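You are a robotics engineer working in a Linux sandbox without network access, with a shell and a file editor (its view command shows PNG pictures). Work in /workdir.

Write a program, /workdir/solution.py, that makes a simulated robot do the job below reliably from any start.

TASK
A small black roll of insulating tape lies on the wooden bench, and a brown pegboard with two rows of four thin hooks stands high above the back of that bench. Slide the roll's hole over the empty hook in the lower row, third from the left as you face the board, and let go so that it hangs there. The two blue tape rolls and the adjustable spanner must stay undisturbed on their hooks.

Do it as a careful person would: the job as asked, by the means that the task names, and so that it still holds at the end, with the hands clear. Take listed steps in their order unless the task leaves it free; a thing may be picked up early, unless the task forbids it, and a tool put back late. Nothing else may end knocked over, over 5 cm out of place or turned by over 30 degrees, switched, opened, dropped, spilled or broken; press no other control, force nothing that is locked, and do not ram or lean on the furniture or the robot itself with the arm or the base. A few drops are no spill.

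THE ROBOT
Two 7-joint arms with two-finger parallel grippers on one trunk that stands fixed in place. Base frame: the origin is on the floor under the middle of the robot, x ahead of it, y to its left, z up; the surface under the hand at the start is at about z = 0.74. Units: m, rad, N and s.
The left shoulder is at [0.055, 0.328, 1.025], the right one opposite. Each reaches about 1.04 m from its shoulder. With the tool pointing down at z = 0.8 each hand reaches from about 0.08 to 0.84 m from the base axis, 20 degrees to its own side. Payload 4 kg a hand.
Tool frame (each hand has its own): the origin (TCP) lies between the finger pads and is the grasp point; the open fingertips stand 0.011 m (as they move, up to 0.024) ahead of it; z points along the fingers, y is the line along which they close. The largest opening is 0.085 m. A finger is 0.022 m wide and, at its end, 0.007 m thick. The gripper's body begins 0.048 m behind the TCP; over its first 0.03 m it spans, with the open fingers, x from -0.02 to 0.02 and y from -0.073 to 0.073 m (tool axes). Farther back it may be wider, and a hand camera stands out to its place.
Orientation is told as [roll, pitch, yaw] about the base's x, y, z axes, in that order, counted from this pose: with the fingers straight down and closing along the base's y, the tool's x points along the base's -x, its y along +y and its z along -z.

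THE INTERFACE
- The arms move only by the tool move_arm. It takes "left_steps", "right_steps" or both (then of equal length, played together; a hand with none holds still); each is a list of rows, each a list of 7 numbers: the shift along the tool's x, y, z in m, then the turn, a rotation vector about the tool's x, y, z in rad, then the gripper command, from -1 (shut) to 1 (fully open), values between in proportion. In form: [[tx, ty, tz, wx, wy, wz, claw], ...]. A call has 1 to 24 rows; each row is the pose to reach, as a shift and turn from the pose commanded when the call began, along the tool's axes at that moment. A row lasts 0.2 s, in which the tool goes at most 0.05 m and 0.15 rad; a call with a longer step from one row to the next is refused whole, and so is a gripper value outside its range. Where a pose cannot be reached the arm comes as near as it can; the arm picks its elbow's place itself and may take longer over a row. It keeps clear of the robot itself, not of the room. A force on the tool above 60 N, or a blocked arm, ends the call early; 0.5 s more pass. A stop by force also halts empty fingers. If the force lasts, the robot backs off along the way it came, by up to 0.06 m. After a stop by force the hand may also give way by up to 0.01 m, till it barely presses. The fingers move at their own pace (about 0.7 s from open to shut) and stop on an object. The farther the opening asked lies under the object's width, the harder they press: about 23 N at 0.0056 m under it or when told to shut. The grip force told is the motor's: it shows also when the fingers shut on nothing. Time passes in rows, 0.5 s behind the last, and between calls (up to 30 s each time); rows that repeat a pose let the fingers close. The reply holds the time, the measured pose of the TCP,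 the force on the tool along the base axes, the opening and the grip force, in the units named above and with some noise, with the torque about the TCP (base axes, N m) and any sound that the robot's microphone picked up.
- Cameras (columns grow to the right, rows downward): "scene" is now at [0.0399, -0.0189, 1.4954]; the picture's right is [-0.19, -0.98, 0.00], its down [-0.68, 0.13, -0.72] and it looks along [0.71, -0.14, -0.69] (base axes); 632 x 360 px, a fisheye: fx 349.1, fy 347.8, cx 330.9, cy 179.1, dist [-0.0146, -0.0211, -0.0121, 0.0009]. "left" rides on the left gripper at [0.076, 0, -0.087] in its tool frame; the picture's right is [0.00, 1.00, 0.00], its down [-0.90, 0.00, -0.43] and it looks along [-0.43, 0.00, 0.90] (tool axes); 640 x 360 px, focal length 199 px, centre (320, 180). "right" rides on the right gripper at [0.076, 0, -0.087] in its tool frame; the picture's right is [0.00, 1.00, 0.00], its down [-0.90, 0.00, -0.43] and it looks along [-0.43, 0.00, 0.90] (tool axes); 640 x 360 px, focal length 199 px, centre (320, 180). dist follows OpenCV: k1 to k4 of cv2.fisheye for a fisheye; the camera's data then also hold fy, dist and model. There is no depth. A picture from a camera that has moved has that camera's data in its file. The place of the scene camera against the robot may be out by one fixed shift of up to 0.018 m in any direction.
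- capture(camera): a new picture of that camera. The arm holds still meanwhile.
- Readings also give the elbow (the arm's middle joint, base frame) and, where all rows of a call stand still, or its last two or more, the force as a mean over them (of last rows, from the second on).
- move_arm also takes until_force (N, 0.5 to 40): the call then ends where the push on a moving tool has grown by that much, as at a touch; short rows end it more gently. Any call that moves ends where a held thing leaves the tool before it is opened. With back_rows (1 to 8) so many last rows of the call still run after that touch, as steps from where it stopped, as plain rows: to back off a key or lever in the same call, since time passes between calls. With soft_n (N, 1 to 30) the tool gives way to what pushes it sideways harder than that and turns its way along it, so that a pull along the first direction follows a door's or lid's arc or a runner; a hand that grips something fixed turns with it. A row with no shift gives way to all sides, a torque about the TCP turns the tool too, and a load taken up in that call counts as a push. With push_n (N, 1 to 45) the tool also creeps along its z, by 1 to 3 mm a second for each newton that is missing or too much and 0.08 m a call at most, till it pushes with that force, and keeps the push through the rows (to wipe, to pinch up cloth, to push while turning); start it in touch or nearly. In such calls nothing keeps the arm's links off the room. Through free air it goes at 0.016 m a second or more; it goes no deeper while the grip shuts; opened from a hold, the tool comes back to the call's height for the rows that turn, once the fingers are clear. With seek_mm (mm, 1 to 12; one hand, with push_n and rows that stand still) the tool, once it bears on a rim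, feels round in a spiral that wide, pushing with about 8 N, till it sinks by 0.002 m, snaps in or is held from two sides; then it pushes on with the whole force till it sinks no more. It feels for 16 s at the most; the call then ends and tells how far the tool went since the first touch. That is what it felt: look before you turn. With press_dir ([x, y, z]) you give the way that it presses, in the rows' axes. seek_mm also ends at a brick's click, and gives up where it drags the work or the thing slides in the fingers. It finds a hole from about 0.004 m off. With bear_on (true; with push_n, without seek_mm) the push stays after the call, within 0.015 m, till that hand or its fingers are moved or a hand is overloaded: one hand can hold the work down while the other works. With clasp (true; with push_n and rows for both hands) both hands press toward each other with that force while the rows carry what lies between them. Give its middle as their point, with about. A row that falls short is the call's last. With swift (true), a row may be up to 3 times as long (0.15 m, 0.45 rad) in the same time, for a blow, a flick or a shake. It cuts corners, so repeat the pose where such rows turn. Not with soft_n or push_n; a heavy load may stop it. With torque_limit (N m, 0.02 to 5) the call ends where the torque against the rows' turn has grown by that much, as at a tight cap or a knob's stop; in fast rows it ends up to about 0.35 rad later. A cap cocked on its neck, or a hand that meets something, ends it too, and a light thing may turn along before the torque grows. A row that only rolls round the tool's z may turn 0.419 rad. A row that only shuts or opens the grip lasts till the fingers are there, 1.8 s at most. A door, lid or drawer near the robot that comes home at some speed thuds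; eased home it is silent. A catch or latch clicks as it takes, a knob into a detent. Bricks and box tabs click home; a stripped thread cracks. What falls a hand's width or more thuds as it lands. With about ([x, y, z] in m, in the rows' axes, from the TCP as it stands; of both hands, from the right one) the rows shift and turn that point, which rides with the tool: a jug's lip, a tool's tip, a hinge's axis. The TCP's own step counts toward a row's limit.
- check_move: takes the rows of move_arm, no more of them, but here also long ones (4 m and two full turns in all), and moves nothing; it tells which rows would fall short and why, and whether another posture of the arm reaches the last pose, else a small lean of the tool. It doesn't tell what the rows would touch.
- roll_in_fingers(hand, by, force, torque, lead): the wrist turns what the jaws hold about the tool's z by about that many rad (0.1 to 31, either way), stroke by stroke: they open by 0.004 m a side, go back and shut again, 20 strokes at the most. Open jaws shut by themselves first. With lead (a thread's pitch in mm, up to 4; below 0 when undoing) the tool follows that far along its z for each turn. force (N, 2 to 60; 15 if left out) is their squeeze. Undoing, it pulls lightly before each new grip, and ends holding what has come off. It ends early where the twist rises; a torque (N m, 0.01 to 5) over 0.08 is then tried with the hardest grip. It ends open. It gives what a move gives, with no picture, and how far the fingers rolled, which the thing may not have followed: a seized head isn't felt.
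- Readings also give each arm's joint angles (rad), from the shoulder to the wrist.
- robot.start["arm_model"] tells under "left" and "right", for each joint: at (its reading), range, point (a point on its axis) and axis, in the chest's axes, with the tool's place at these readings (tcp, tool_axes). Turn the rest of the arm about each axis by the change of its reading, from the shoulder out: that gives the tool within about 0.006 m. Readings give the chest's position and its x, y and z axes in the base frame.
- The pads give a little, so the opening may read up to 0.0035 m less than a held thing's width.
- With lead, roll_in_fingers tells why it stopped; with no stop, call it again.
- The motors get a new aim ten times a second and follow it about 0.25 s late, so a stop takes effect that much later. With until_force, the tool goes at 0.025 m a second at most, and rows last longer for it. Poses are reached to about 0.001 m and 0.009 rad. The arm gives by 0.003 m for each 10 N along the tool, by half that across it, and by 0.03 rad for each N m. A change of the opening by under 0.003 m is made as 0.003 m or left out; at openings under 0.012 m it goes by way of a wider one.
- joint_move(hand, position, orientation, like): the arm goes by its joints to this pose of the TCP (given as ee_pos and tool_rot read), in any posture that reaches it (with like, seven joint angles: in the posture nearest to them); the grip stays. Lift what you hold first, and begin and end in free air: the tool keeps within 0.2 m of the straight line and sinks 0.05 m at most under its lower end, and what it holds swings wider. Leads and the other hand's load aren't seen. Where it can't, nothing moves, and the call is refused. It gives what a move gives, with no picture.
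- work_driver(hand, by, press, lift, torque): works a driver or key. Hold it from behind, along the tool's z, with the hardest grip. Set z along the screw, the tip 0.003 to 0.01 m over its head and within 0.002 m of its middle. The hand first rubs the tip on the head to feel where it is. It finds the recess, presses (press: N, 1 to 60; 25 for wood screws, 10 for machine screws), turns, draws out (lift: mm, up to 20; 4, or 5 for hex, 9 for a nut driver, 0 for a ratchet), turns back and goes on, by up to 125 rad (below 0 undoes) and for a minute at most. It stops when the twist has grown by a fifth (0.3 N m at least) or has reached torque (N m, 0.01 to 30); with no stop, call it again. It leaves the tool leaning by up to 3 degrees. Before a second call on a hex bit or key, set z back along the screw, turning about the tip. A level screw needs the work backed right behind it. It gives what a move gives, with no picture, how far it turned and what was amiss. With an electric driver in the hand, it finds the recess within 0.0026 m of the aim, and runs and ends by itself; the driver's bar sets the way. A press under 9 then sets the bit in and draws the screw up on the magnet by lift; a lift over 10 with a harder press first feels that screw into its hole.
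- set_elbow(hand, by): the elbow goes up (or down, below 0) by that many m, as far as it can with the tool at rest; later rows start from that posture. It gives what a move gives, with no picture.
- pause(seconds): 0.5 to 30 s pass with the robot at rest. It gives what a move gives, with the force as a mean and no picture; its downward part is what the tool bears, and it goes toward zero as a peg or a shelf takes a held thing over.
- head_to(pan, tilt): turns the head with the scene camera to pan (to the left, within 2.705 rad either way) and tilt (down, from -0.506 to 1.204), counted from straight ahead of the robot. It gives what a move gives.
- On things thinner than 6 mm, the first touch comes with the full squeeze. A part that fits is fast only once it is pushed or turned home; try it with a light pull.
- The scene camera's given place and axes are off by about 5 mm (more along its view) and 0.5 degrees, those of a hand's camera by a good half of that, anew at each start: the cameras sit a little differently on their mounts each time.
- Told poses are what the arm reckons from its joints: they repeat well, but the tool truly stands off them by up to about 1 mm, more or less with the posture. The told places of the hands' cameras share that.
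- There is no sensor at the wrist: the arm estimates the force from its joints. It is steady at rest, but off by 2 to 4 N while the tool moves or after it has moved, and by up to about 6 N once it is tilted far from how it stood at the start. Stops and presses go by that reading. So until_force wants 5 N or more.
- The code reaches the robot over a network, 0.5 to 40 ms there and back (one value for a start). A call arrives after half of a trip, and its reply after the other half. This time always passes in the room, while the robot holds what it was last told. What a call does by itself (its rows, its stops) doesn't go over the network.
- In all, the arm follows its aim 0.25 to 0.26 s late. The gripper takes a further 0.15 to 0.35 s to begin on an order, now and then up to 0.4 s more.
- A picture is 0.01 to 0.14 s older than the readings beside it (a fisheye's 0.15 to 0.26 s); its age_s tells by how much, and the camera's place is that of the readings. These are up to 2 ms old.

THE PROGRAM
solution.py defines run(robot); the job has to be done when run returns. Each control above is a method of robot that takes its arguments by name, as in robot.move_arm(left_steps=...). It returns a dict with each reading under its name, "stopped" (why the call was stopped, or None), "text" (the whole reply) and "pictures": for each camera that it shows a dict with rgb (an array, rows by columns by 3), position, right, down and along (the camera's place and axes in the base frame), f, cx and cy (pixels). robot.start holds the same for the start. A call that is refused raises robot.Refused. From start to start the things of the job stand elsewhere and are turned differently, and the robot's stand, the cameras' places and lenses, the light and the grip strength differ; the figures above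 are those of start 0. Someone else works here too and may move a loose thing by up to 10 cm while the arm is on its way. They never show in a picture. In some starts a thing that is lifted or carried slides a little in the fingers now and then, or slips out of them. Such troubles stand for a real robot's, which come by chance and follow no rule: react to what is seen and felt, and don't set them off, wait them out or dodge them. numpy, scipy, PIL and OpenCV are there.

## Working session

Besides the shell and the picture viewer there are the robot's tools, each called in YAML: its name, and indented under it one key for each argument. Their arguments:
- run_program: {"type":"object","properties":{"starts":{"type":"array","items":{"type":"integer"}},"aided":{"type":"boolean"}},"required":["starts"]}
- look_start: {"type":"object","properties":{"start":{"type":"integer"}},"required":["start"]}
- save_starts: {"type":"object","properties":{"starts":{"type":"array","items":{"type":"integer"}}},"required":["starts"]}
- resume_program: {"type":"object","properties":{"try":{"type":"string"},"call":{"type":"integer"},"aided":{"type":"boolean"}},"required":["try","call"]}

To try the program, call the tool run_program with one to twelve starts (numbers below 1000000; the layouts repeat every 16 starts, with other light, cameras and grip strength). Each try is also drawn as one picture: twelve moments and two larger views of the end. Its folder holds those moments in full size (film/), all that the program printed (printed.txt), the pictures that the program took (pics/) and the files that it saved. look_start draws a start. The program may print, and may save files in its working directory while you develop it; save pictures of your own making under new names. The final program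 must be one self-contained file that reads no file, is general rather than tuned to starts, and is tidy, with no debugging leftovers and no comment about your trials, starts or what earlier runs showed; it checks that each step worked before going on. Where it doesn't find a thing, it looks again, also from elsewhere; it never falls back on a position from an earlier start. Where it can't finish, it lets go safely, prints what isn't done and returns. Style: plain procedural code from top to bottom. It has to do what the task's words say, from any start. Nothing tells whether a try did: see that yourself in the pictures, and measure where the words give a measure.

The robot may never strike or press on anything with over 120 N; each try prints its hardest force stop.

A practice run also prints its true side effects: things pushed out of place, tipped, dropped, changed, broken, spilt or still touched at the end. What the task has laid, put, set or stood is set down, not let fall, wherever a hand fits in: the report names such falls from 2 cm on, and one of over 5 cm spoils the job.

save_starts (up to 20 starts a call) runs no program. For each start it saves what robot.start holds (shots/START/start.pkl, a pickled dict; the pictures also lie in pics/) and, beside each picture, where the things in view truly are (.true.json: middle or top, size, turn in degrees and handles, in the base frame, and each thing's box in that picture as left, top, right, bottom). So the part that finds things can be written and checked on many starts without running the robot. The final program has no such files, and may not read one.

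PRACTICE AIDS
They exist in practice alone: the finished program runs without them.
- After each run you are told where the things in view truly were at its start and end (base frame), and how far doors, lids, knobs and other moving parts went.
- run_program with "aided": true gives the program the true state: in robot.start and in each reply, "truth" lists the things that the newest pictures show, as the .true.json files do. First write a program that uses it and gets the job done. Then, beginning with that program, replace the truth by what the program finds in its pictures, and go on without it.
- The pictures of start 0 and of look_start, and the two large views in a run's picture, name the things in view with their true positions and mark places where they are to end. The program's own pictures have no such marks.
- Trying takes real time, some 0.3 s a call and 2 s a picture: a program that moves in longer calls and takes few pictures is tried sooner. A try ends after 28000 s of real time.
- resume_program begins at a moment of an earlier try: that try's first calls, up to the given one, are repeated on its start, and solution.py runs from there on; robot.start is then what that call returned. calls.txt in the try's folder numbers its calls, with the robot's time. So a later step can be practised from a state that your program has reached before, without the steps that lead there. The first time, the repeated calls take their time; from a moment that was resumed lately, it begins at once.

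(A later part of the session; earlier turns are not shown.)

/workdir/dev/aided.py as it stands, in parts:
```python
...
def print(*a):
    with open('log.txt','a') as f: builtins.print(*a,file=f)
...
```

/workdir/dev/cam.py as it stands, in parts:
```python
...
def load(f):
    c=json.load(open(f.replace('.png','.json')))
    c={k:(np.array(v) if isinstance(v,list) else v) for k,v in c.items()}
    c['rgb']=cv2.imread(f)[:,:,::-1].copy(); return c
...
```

```bash
cd /workdir; cat > dev/vis.py <<'EOF'
import cv2
import numpy as np
from scipy.optimize import least_squares

UP = np.array([0.0, 0.0, 1.0])
BENCH_Z = 0.74
ROLL_R, CORE_R, HOLE_R, ROLL_W = 0.031, 0.019, 0.016, 0.019
BLUE_R = 0.056


def unit(v):
    return np.asarray(v, float) / np.linalg.norm(v)


def plane_axes(normal):
    a = unit(np.cross(normal, [0, 1, 0] if abs(normal[1]) < 0.8 else [1, 0, 0]))
    return a, np.cross(normal, a)


def project(pic, points):
    d = points - pic["position"]
    x, y, z = d @ pic["right"], d @ pic["down"], d @ pic["along"]
    if pic.get("model") == "fisheye":
        r = np.maximum(np.hypot(x, y), 1e-9)
        t = np.arctan2(r, z)
        scale = t * np.polyval([*pic["dist"][::-1], 1], t * t) / r
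    else:
        scale = 1 / np.maximum(z, 1e-3)
    return np.stack([pic["cx"] - 0.5 + pic["f"] * x * scale,
                     pic["cy"] - 0.5 + pic.get("fy", pic["f"]) * y * scale], -1)


def rays(pic, pixels):
    x = (pixels[:, 0] + 0.5 - pic["cx"]) / pic["f"]
    y = (pixels[:, 1] + 0.5 - pic["cy"]) / pic.get("fy", pic["f"])
    if pic.get("model") == "fisheye":
        r = t = np.maximum(np.hypot(x, y), 1e-9)
        for _ in range(8):
            t = r / np.polyval([*pic["dist"][::-1], 1], t * t)
        x, y = x * np.tan(t) / r, y * np.tan(t) / r
    d = np.outer(x, pic["right"]) + np.outer(y, pic["down"]) + pic["along"]
    return d / np.linalg.norm(d, axis=1, keepdims=True)


def sample(pic, points, image=None):
    image = pic["rgb"] if image is None else image
    return cv2.remap(image.astype(np.float32), project(pic, points).astype(np.float32), None, cv2.INTER_LINEAR)


def plane_grid(centre, a, b, half, step):
    s = np.arange(-round(half / step), round(half / step) + 1) * step
    return centre + s[None, :, None] * a + s[:, None, None] * b


def find_blue_rolls(pic):
    red, green, blue = np.moveaxis(pic["rgb"].astype(float), -1, 0)
    mask = ((blue > 1.45 * red + 8) & (blue > 1.15 * green)).astype(np.uint8)
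    count, labels, stats, _ = cv2.connectedComponentsWithStats(mask)
    found = []
    for i in range(1, count):
        if stats[i, cv2.CC_STAT_AREA] < 200:
            continue
        pixels = np.argwhere(labels == i)[:, ::-1].astype(np.int32)
        outline = rays(pic, cv2.convexHull(pixels)[:, 0])
        cone = np.linalg.lstsq(outline, np.ones(len(outline)), rcond=None)[0]
        angles = np.arccos(np.clip(outline @ unit(cone), -1, 1))
        inner = np.percentile(np.arccos(np.clip(rays(pic, pixels) @ unit(cone), -1, 1)), 2)
        if angles.std() < 0.06 * angles.mean() and inner > 0.5 * angles.mean():
            found.append(pic["position"] + unit(cone) * BLUE_R / np.tan(angles.mean() + 0.3 / pic["f"]))
    return sorted(found, key=lambda p: p[2])


def find_column(pic, dbg=None):
    rolls = find_blue_rolls(pic)
    if len(rolls) != 2:
        return None
    x = (rolls[0][0] + rolls[1][0]) / 2
    lower, upper = [pic["position"] + (p - pic["position"]) * (x - pic["position"][0]) / (p[0] - pic["position"][0]) for p in rolls]
    step = 0.003
    grid = plane_grid((lower + upper) / 2 + [0.02, 0, 0], np.array([0, -1, 0]), -UP, 0.65, step)
    view = cv2.GaussianBlur(sample(pic, grid), (0, 0), 0.8)
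    tint = (view[..., 0] - view[..., 2]) / (view[..., 0] + view[..., 2] + 10)
    hue = (view[..., 1] - view[..., 2]) / np.maximum(view[..., 0] - view[..., 2], 1)
    n = len(grid) // 2
    middle = np.s_[n - 50:n + 50, n - 50:n + 50]
    brown = ((tint > 0.72 * np.median(tint[middle])) & (abs(hue - np.median(hue[middle])) < 0.25)).astype(np.uint8)
    brown = cv2.morphologyEx(brown, cv2.MORPH_OPEN, np.ones((3, 3), np.uint8))
    _, labels = cv2.connectedComponents(brown, connectivity=4)
    board = (labels == np.bincount(labels[middle][brown[middle] > 0]).argmax()).astype(np.uint8)
    contours, tree = cv2.findContours(board, cv2.RETR_CCOMP, cv2.CHAIN_APPROX_SIMPLE)
    things = []
    for contour, links in zip(contours, tree[0]):
        u, v, w, h = cv2.boundingRect(contour)
        if links[3] >= 0 and h * step > 0.05:
            things.append(grid[v + h // 2, u + w // 2, 1])
    things = np.sort(things)[::-1]
    columns = np.split(things, np.flatnonzero(np.diff(things) < -0.08) + 1)
    if dbg is not None: dbg.append((view,board,columns))
    if len(columns) != 4:
        return None
    return np.array([x, columns[2].mean(), lower[2] + 0.035])
EOF
cat > dev/data.py <<'EOF'
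import pickle,glob,json,numpy as np
def logs():
    for f in sorted(glob.glob('/workdir/runs/00[78]*/log.pkl')):
        yield f.split('/')[-2],pickle.load(open(f,'rb'))
def shots():
    for f in sorted(glob.glob('/workdir/shots/*/start.pkl'),key=lambda f:int(f.split('/')[-2])):
        d=pickle.load(open(f,'rb')); T=[]
        for c in ['scene','left','right']: T+=json.load(open(f.replace('start.pkl',f'pics/000_{c}.true.json')))['things']
        yield int(f.split('/')[-2]),d,T
def hook(T): return [np.array(t['top']) for t in T if 'hook' in t['name']][0]
def roll(T): return [np.array(t['centre']) for t in T if 'insul' in t['name'] and t['centre'][2]<1.5][0]
EOF
cat > dev/t_board.py <<'EOF'
import sys; sys.path.insert(0,'dev')
from vis import *; import data
np.set_printoptions(precision=3,suppress=True)
items=[(n,L[0]['pic'],data.hook(L[0]['truth'])) for n,L in data.logs()]+[(n,d['pictures']['scene'],data.hook(T)) for n,d,T in data.shots() if d['head pan, tilt'][1]<0.42]
ims=[]
for n,p,h in items:
    dbg=[]; g=find_column(p,dbg)
    print(n,None if g is None else ((g-h)*1000).round(), [len(c) for c in dbg[0][2]] if dbg else len(find_blue_rolls(p)),end=' | ')
    if dbg:
        v,b,_=dbg[0]; v=v.copy(); v[b>0]=v[b>0]*0.5+[0,120,0]; ims.append(cv2.resize(v[120:330,40:400,::-1].astype(np.uint8),None,fx=0.8,fy=0.8))
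ims=ims[:15]
cv2.imwrite('dev/a.png',np.vstack([np.hstack(ims[i:i+5]) for i in range(0,len(ims)//5*5,5)]))
EOF
python3 dev/t_board.py
```

```text
007_start1 [3. 3. 5.] [1, 1, 1, 2] | 007_start2 [-11.  -5.   9.] [1, 1, 1, 2] | 008_start12 [-8.  3.  6.] [1, 1, 1, 1] | 008_start19 [-16.  11.  -6.] [1, 1, 1, 2] | 008_start26 [4. 3. 6.] [1, 1, 1, 2] | 008_start29 [-10. -19.   5.] [1, 1, 1, 2] | 008_start4 [ -3. -21.  -4.] [1, 1, 1, 2] | 008_start6 [-22.  -3.   7.] [1, 1, 1, 1] | 008_start8 [4. 1. 8.] [1, 1, 1, 2] | 008_start9 [16.  0.  1.] [1, 1, 1, 2] | 3 [ 6. 18. -5.] [1, 1, 1, 2] | 7 [10.  3. 14.] [1, 1, 1, 2] | 67 [-6. 16.  4.] [1, 1, 1, 2] | 71 [29. 20. -4.] [1, 1, 1, 2] | 119 [19.  5.  5.] [1, 1, 1, 2] | 163 [-1.  1.  5.] [1, 1, 1, 2] | 179 None [1, 1, 2] | 
```

View /workdir/dev/a.png

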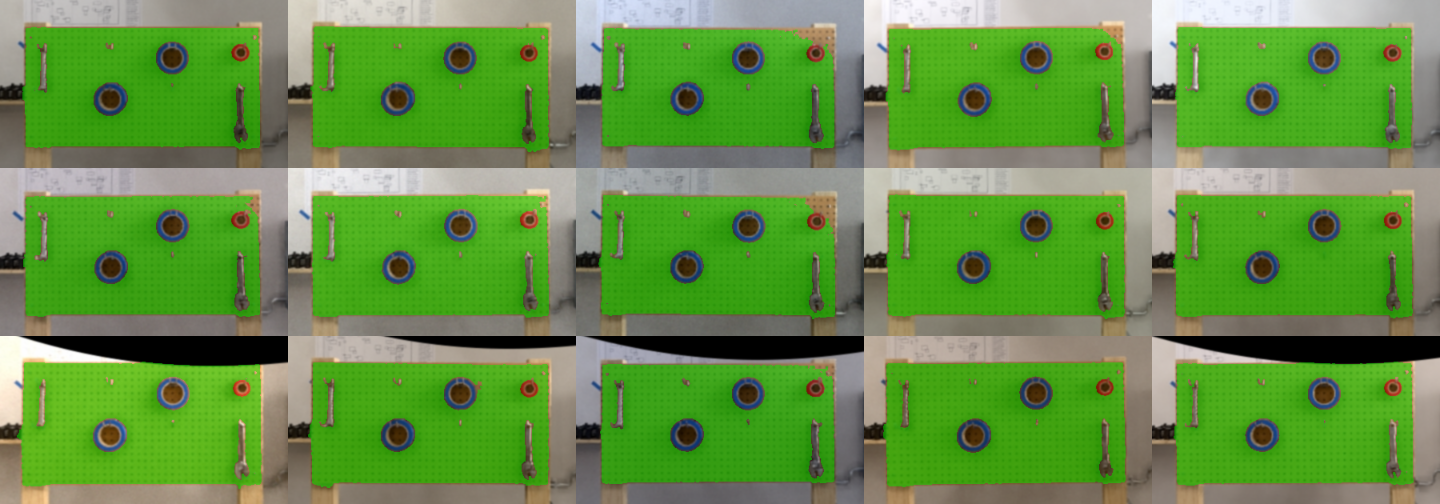

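```bash
cd /workdir; cat >> dev/vis.py <<'EOF'


HOOK_TIP = np.array([-0.0085, 0, 0.0185])
HOOK_ROOT = np.array([0.045, 0, -0.002])
HOOK_STUB = np.array([0.0455, 0, 0.0185])


def metal_map(pic, near):
    rgb = pic["rgb"].astype(np.float32)
    board = cv2.medianBlur(np.ascontiguousarray(pic["rgb"]), 31).astype(np.float32) + 1
    grey = np.clip(rgb[..., 2] / board[..., 0] - rgb[..., 0] * board[..., 2] / board[..., 0] ** 2, 0, 0.25) / 0.25
    wire = 0.0024 * pic["f"] / np.linalg.norm(near - pic["position"])
    return cv2.GaussianBlur(grey, (0, 0), 0.5 * wire) - cv2.GaussianBlur(grey, (0, 0), 2.0 * wire)


def fit_hook(pics, guess, span):
    wire = np.concatenate([np.linspace(HOOK_TIP * 0.95, 0 * HOOK_TIP, 7), np.linspace(HOOK_ROOT * 0.15, HOOK_ROOT * 0.85, 5),
                           np.linspace(HOOK_ROOT * 0.9 + HOOK_STUB * 0.1, HOOK_STUB * 0.95 + HOOK_ROOT * 0.05, 6)])
    maps = [metal_map(pic, guess) for pic in pics]
    best = guess
    for half, step in ((span, 0.002), (np.full(3, 0.003), 0.0004)):
        axes = [np.arange(-h, h + 1e-6, s) for h, s in zip(half, (2 * step, step, step))]
        places = best + np.stack(np.meshgrid(*axes), -1).reshape(-1, 3)
        seen = np.array([sample(pic, places[:, None] + wire, m).mean(1) for pic, m in zip(pics, maps)])
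        index = seen.mean(0).argmax()
        best = places[index]
    return best, seen[:, index]


def find_ring(pic, centre, axis, half, step=0.002):
    a, b = plane_axes(axis)
    grid = plane_grid(centre, a, b, half + 0.04, step)
    view = sample(pic, grid)
    light = np.log(view[..., 0] + view[..., 1] + 30)
    n = round(0.04 / step)
    v, u = np.mgrid[-n:n + 1, -n:n + 1] * step
    radius, sector = np.hypot(u, v), np.floor(np.arctan2(v, u) / (np.pi / 4)) % 8
    def band(image, lo, hi):
        masks = [((radius > lo) & (radius < hi) & (sector == k)).astype(np.float32) for k in range(8)]
        return np.array([cv2.filter2D(image, -1, m / m.sum()) for m in masks])
    tape = band(light, 0.022, 0.029)
    core = np.sort(band(light, 0.0155, 0.0195) - tape, 0)[1]
    around = np.sort(band(light, 0.034, 0.04) - tape, 0)[4]
    score = (np.minimum(core, around) - tape.std(0))[n:-n, n:-n]
    index = np.unravel_index(score.argmax(), score.shape)
    return grid[n:-n, n:-n][index], score[index]


def fit_ring(pic, centre, axis, stiff=1.0):
    light = cv2.GaussianBlur(pic["rgb"][..., :2].astype(np.float32).mean(2), (0, 0), 0.6)
    a0, b0 = plane_axes(axis)
    turn = np.linspace(0, 2 * np.pi, 72, endpoint=False)
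    x = np.r_[centre, 0, 0, 0]
    for reach in (0.005, 0.003, 0.002):
        normal = unit(axis + x[3] * a0 + x[4] * b0)
        a, b = plane_axes(normal)
        spokes = np.outer(np.cos(turn), a) + np.outer(np.sin(turn), b)
        offsets = np.linspace(-reach, reach, 41)
        edges, radii, signs = [], [], []
        for radius, sign in ((CORE_R, -1), (ROLL_R, 1)):
            profile = sample(pic, x[:3] + spokes[:, None] * (radius + offsets)[:, None], light)
            slope = sign * np.gradient(profile, axis=1)
            peak = slope.argmax(1)
            rise = sign * (profile[:, -1] - profile[:, 0]) / (profile[:, -1] + profile[:, 0] + 20)
            good = (peak > 1) & (peak < 39) & (slope.max(1) > 0.3 * np.median(slope.max(1))) & (rise > 0.08)
            if sign > 0:
                good &= spokes @ (pic["position"] - x[:3]) < ROLL_R
            weight = np.clip(slope - 0.6 * slope.max(1, keepdims=True), 0, None) + 1e-9
            found = radius + weight @ offsets / weight.sum(1)
            edges.append((x[:3] + spokes * found[:, None])[good])
            radii.append(np.full(good.sum(), radius))
            signs.append(np.full(good.sum(), sign))
        if len(edges[0]) < 30:
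            return None
        edges, radii, signs = np.concatenate(edges), np.concatenate(radii), np.concatenate(signs)
        sight = edges - pic["position"]
        def misfit(x):
            normal = unit(axis + x[3] * a0 + x[4] * b0)
            hits = pic["position"] + sight * ((x[:3] - pic["position"]) @ normal / (sight @ normal))[:, None]
            return np.r_[np.linalg.norm(hits - x[:3], axis=1) - radii + signs * x[5], 0.001 * stiff * x[3:5], x[5]] * 1000
        fit = least_squares(misfit, x, loss="soft_l1", f_scale=0.2, x_scale=[1e-3] * 3 + [0.05] * 2 + [1e-3], max_nfev=15)
        x = fit.x
    return x[:3], unit(axis + x[3] * a0 + x[4] * b0), (abs(fit.fun[:-3]) < 0.5).sum(), x[5], [np.median(fit.fun[:-3][signs==s]) for s in (-1,1)]
EOF
cat > dev/t_fit.py <<'EOF'
import sys,time; sys.path.insert(0,'dev')
from vis import *; import data
from scipy.spatial.transform import Rotation as Rot
np.set_printoptions(precision=2,suppress=True,linewidth=170)
def pose(r,h): return np.array(r[h+'_ee_pos']), Rot.from_euler('xyz',r[h+'_tool_rot']).as_matrix()@np.diag([-1.,1,-1])
T=np.radians(25); at=np.array([-np.sin(T),0,np.cos(T)])
for n,L in data.logs():
    h=data.hook(L[0]['truth']); bend=h+[-0.015,0,-0.003]
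    pics=[l['pic'] for l in L if l['tag']=='survey']
    t=time.time()
    far,sf=fit_hook([pics[i] for i in (0,1,5)],bend+[0.02,-0.02,0.01],np.array([0.05,0.04,0.03])); t=time.time()-t
    b,s=fit_hook(pics[2:5],far,np.full(3,0.008))
    print(n,'far',(far-bend)*1000,sf,'near',(b-bend)*1000,s,round(t,2))
    E=[]
    for l in L:
        if l['tag'] in('held','in','lowered') and l['r'][l['cam']+'_opening']>0.05:
            p,Q=pose(l['r'],l['cam']); t=time.time()
            c,sc=find_ring(l['pic'],p+Q@([-0.003,0,0.015]-at*ROLL_W/2),Q@at,0.016,0.001)
            f=fit_ring(l['pic'],c,Q@at); t=time.time()-t
            e=f[0]+f[1]*ROLL_W/2-data.roll(l['truth'])
            if p[0]>0.85: E.append(np.r_[(e-(b-bend))*1000,np.degrees(Q.T@f[1]-at)[:2],f[2],f[3]*1000,sc,t])
    E=np.array(E); print('    rel err, tilt, inliers, bias, score, t',E.mean(0),E.std(0)[:5], E[:,7].min())
EOF
python3 dev/t_fit.py; python3 -c "
import pickle,cv2
d=pickle.load(open('shots/179/start.pkl','rb')); cv2.imwrite('dev/a.png',d['pictures']['scene']['rgb'][:,:,::-1])"
```

```text
Traceback (most recent call last):
  File "/workdir/dev/t_fit.py", line 11, in <module>
    far,sf=fit_hook([pics[i] for i in (0,1,5)],bend+[0.02,-0.02,0.01],np.array([0.05,0.04,0.03])); t=time.time()-t
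           ~~~~~~~~^^^^^^^^^^^^^^^^^^^^^^^^^^^^^^^^^^^^^^^^^^^^^^^^^^^^^^^^^^^^^^^^^^^^^^^^^^^^^^
  File "/workdir/dev/vis.py", line 125, in fit_hook
    seen = np.array([sample(pic, places[:, None] + wire, m).mean(1) for pic, m in zip(pics, maps)])
                     ~~~~~~^^^^^^^^^^^^^^^^^^^^^^^^^^^^^^^^
  File "/workdir/dev/vis.py", line 47, in sample
    return cv2.remap(image.astype(np.float32), project(pic, points).astype(np.float32), None, cv2.INTER_LINEAR)
           ~~~~~~~~~^^^^^^^^^^^^^^^^^^^^^^^^^^^^^^^^^^^^^^^^^^^^^^^^^^^^^^^^^^^^^^^^^^^^^^^^^^^^^^^^^^^^^^^^^^^
cv2.error: OpenCV(4.12.0) /io/opencv/modules/imgproc/src/imgwarp.cpp:1713: error: (-215:Assertion failed) dst.cols < SHRT_MAX && dst.rows < SHRT_MAX && src.cols < SHRT_MAX && src.rows < SHRT_MAX in function 'remap'
```

View /workdir/dev/a.png

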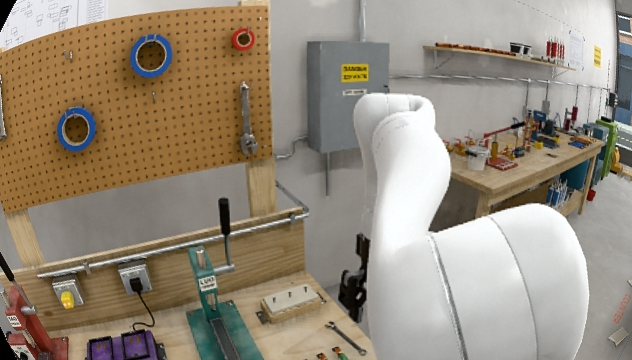

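```bash
cd /workdir; sed -i 's/((span, 0.002), (np.full(3, 0.003), 0.0004))/((span, 0.0025), (np.full(3, 0.004), 0.0004))/' dev/vis.py; python3 dev/t_fit.py
```

```text
007_start1 far [-0.8  0.4  1.2] [0.36 0.39 0.3 ] near [-0.6  0.7  2. ] [0.41 0.3  0.34] 0.25
    rel err, tilt, inliers, bias, score, t [ -3.21   1.2   -3.06  -0.37   0.02 128.83   1.14   1.12   0.07] [0.23 0.26 0.25 0.04 0.08] 1.0055791139602661
007_start2 far [-5.   0.   7.1] [0.34 0.33 0.25] near [-2.2 -0.9  5.8] [0.37 0.32 0.35] 0.21
    rel err, tilt, inliers, bias, score, t [ -2.85   0.87  -2.19   0.21   0.64 123.83   1.13   1.     0.08] [0.45 0.29 0.28 0.18 0.13] 0.8844467401504517
008_start12 far [ 5.  -0.8  4.2] [0.37 0.36 0.28] near [ 2.8 -0.5  2.9] [0.4  0.35 0.31] 0.16
    rel err, tilt, inliers, bias, score, t [ -0.84  -0.14  -0.21   0.65   0.08 124.67   1.08   1.12   0.06] [0.29 0.25 0.41 0.11 0.17] 1.0095229148864746
008_start19 far [-4.2 -2.9  3.8] [0.42 0.35 0.28] near [-5.6 -2.2  3.7] [0.42 0.39 0.34] 0.15
    rel err, tilt, inliers, bias, score, t [ -1.39   1.43  -1.11  -0.25   0.75 125.     1.09   0.98   0.06] [0.37 0.28 0.36 0.1  0.07] 0.8434655666351318
008_start26 far [0.  1.2 5. ] [0.33 0.34 0.29] near [2.  1.5 4.1] [0.41 0.35 0.31] 0.15
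    rel err, tilt, inliers, bias, score, t [ -2.89   0.39  -0.37   0.71  -0.39 122.83   1.09   0.87   0.06] [0.28 0.3  0.35 0.18 0.17] 0.7514954805374146
008_start29 far [-5.8 -0.4  3.4] [0.34 0.43 0.29] near [-4.6  1.2  2.9] [0.46 0.35 0.33] 0.16
    rel err, tilt, inliers, bias, score, t [ -3.43   0.97  -0.77   0.08   1.02 126.17   0.91   1.06   0.07] [0.32 0.36 0.27 0.08 0.1 ] 0.8805184364318848
008_start4 far [-3.4 -0.4  2.9] [0.32 0.35 0.25] near [-3.2 -0.1  3.2] [0.39 0.35 0.31] 0.2
    rel err, tilt, inliers, bias, score, t [ -0.9    1.06  -2.03   0.45   0.09 128.17   1.1    0.95   0.07] [0.28 0.22 0.22 0.16 0.07] 0.832262396812439
008_start6 far [-3.4 -4.2  4.6] [0.37 0.43 0.28] near [-3.2 -3.9  4.5] [0.45 0.4  0.32] 0.16
    rel err, tilt, inliers, bias, score, t [ -2.48   1.86  -1.21   0.11  -0.03 124.33   0.96   0.84   0.08] [0.28 0.33 0.36 0.05 0.17] 0.6945984363555908
008_start8 far [-11.8  -0.8   3.4] [0.27 0.35 0.3 ] near [-9.8 -0.9  3.3] [0.37 0.34 0.35] 0.19
    rel err, tilt, inliers, bias, score, t [ -2.55   0.41  -1.93   2.97   0.13 108.17   0.89   0.84   0.07] [0.28 0.22 0.34 1.51 0.13] 0.7481178045272827
008_start9 far [ 1.6 -6.3  0.8] [0.35 0.39 0.29] near [ 2.  -5.5  0.7] [0.4  0.36 0.31] 0.21
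    rel err, tilt, inliers, bias, score, t [ -2.51   0.96  -1.44  -0.43   0.52 122.5    0.92   1.     0.09] [0.39 0.23 0.26 0.11 0.1 ] 0.9099011421203613
```

```bash
cd /workdir; sed -i 's/0.031, 0.019, 0.016, 0.019/0.031, 0.020, 0.017, 0.019/; s/band(light, 0.022, 0.029)/band(light, 0.0225, 0.029)/; s/band(light, 0.0155, 0.0195)/band(light, 0.0165, 0.020)/' dev/vis.py; cat >> dev/vis.py <<'EOF'


def camera_shift(pics, tcp, axes, opening):
    warm = [pic["rgb"][..., 0].astype(np.float32) - pic["rgb"][..., 2] for pic in pics]
    behind = np.clip(np.max([w / np.median(w[140:220, 220:420]) for w in warm], 0), 0.25, 0.9)
    behind = cv2.GaussianBlur(behind, (0, 0), 1.2)
    points, signs = [], []
    for side in (-1, 1):
        for out in (-1, 1):
            points += [[0.011 + 0.001 * out, side * (opening / 2 + y), 0.011] for y in (0.002, 0.003, 0.004, 0.005)]
            points += [[x, side * (opening / 2 - 0.001 * out), 0.011] for x in (-0.006, -0.002, 0.002, 0.006)]
            signs += [out] * 8
    shifts = np.stack(np.meshgrid(*[np.arange(-0.015, 0.0151, 0.001)] * 3), -1).reshape(-1, 3)
    score = sample(pics[-1], tcp + (np.array(points) - shifts[:, None]) @ axes.T, behind) @ signs / len(signs)
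    weight = np.clip(score - 0.9 * score.max(), 0, None)
    return weight @ shifts / weight.sum(), score.max()
EOF
cat > dev/t_cal.py <<'EOF'
import sys,time; sys.path.insert(0,'dev')
from vis import *; import data
from scipy.spatial.transform import Rotation as Rot
np.set_printoptions(precision=1,suppress=True,linewidth=170)
def pose(r,h): return np.array(r[h+'_ee_pos']), Rot.from_euler('xyz',r[h+'_tool_rot']).as_matrix()@np.diag([-1.,1,-1])
T=np.radians(25); at=np.array([-np.sin(T),0,np.cos(T)])
for n,L in data.logs():
    S=[l for l in L if l['tag']=='survey'][2:5]
    p,Q=pose(S[-1]['r'],S[-1]['cam'])
    sh,sc=camera_shift([l['pic'] for l in S],p,Q,S[-1]['r'][S[-1]['cam']+'_opening'])
    bend=data.hook(L[0]['truth'])+[-0.015,0,-0.0016]
    b,s=fit_hook([l['pic'] for l in S],bend,np.full(3,0.0125))
    E=[];B=[]
    for l in L:
        if l['cam']=='scene': continue
        p,Q=pose(l['r'],l['cam'])
        if l['tag'] in('held','in','lowered') and l['r'][l['cam']+'_opening']>0.05 and p[0]>0.85:
            c,_=find_ring(l['pic'],p+Q@([-0.003,0,0.015]-at*ROLL_W/2),Q@at,0.016,0.001)
            f=fit_ring(l['pic'],c,Q@at)
            e=f[0]+f[1]*ROLL_W/2-data.roll(l['truth']); E.append(np.r_[Q.T@e+sh,e-(b-bend),f[3]]*1000)
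        if l['tag'] in('over','pre','down'):
            t=data.roll(l['truth']); pic=dict(l['pic'],position=l['pic']['position']+Q@sh)
            c,s2=find_ring(pic,t+[0.01,0.01,0.01],UP,0.05)
            f=fit_ring(pic,c,-UP)
            if f: B.append(np.r_[(f[0]+f[1]*ROLL_W/2-t)*1000,np.degrees(np.arccos(-f[1][2])),f[2]])
    print(n,'shift',sh*1000,round(sc,2),'in hand after',np.mean(E,0)[:3],'rel',np.mean(E,0)[3:],'bench',B[0],B[1],B[-1])
EOF
python3 dev/t_cal.py
cat > dev/t_bench.py <<'EOF'
import sys,time; sys.path.insert(0,'dev')
from vis import *; import data
np.set_printoptions(precision=2,suppress=True,linewidth=170)
items=[(n,L[i]['pic'],data.roll(L[1]['truth']),L[i]['cam']) for n,L in data.logs() for i in (1,9)]+[(n,d['pictures'][c],data.roll(T),c) for n,d,T in data.shots() for c in('scene','left','right')]
res={}
for n,p,t,c in items:
    top=t+[0,0,0.01]; uv=project(p,top)
    if not (15<uv[0]<615 and 15<uv[1]<345): continue
    g,s=find_ring(p,np.array([0.6,-0.05,0.759]),UP,0.4)
    ok=np.linalg.norm(g-top)<0.05
    q=dict(p,rgb=p['rgb'].copy()); cv2.circle(q['rgb'],tuple(int(x) for x in uv),22,(170,140,100),-1)
    g2,s2=find_ring(q,np.array([0.6,-0.05,0.759]),UP,0.4)
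    res.setdefault(c,[]).append((s if ok else -9,s2,np.linalg.norm(g-top) if ok else 0))
    if not ok: print('miss',n,c,g,t,round(s,2))
for c,v in res.items():
    v=np.array(v); print(c,len(v),'true',np.sort(v[:,0])[:8],'false',np.sort(v[:,1])[-5:],'maxerr',v[:,2].max())
EOF
time python3 dev/t_bench.py
```

```text
007_start1 shift [0.8 0.7 1.8] 0.2 in hand after [ 1.2 -1.5  0.3] rel [-0.5  0.8 -2.   0.5] bench [ -0.4   1.    5.4   5.4 134. ] [  0.3   0.4   2.7   0.5 144. ] [  0.8   1.7   2.    0.5 144. ]
007_start2 shift [-2.2  2.5  2.1] 0.2 in hand after [1.1 0.4 0.7] rel [-1.   1.1 -1.4  0.5] bench [  1.4  -1.8   3.9   1.8 136. ] [  0.8  -1.6   1.4   0.5 144. ] [  0.7  -1.4   0.9   0.4 143. ]
008_start12 shift [ 2.9 -1.  -4.3] 0.21 in hand after [2.1 1.  0.3] rel [ 2.  -0.6  0.4  0.5] bench [  3.4   1.5   7.3   5.3 125. ] [  2.1   1.1   4.3   1.5 131. ] [  2.2   0.3   3.3   0.7 132. ]
008_start19 shift [-0.6 -2.   3.9] 0.2 in hand after [2.4 0.1 0.1] rel [ 0.4  0.9 -0.4  0.5] bench [  1.1   1.5   5.9   4.1 139. ] [  1.1   1.5   3.3   1.4 142. ] [  1.4   1.6   2.8   0.4 144. ]
008_start26 shift [-0.3 -1.  -2.5] 0.2 in hand after [ 2.2 -0.2  0.4] rel [-0.9 -0.2  0.4  0.5] bench [  2.3   1.3   6.1   3.8 129. ] [  1.9   1.4   3.8   1.3 136. ] [  1.6   0.5   2.    0.4 143. ]
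008_start29 shift [-2.   1.4  4.5] 0.21 in hand after [2.6 0.7 0.3] rel [-0.8  0.5  0.3  0.3] bench [  1.1  -0.7   2.6   3.3 132. ] [  0.6   0.1   1.6   0.9 144. ] [  0.5   0.4   1.4   0.6 143. ]
008_start4 shift [0.5 0.1 1.4] 0.2 in hand after [ 1.9 -0.1  0.3] rel [ 1.7  0.6 -1.5  0.5] bench [  0.6   1.7   5.5   3.  123. ] [ -0.5   1.4   1.6   0.3 130. ] [  0.3   1.    1.3   0.1 131. ]
008_start6 shift [-0.  -4.   2.5] 0.22 in hand after [ 2.2 -0.4  0. ] rel [ 0.1  1.2 -0.5  0.4] bench [  1.2   0.3   5.3   2.6 143. ] [  1.5   0.9   3.6   0.1 144. ] [  1.6   1.    2.8   0.2 144. ]
008_start8 shift [-2.1  0.3  9.8] 0.21 in hand after [ 2.7 -0.1  0.9] rel [-0.1  0.7 -1.3  0.3] bench [  0.3  -1.6   1.7   2.9 138. ] [ -0.3  -1.6  -0.2   0.4 143. ] [ -0.3  -1.8  -0.5   0.4 143. ]
008_start9 shift [ 5.9 -5.   0.2] 0.21 in hand after [ 1.6 -1.8  0.1] rel [0.9 0.8 0.  0.3] bench [  1.8   0.7   2.7   1.1 140. ] [  1.5   1.    1.3   1.  144. ] [  1.8   1.1   1.    0.3 136. ]
miss 9 left [ 0.41 -0.25  0.76] [ 0.72 -0.21  0.75] 0.0
scene 34 true [0.39 0.45 0.48 0.57 0.57 0.59 0.63 0.65] false [0.   0.   0.   0.01 0.01] maxerr 0.023345235059857503
right 44 true [0.51 0.53 0.57 0.58 0.59 0.64 0.7  0.7 ] false [0.01 0.01 0.01 0.01 0.01] maxerr 0.009219544457292787
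left 38 true [-9.    0.08  0.11  0.23  0.26  0.34  0.36  0.4 ] false [0.02 0.02 0.02 0.03 0.03] maxerr 0.013038404810405309
real	1m25.179s
user	1m21.983s
sys	0m3.808s
```

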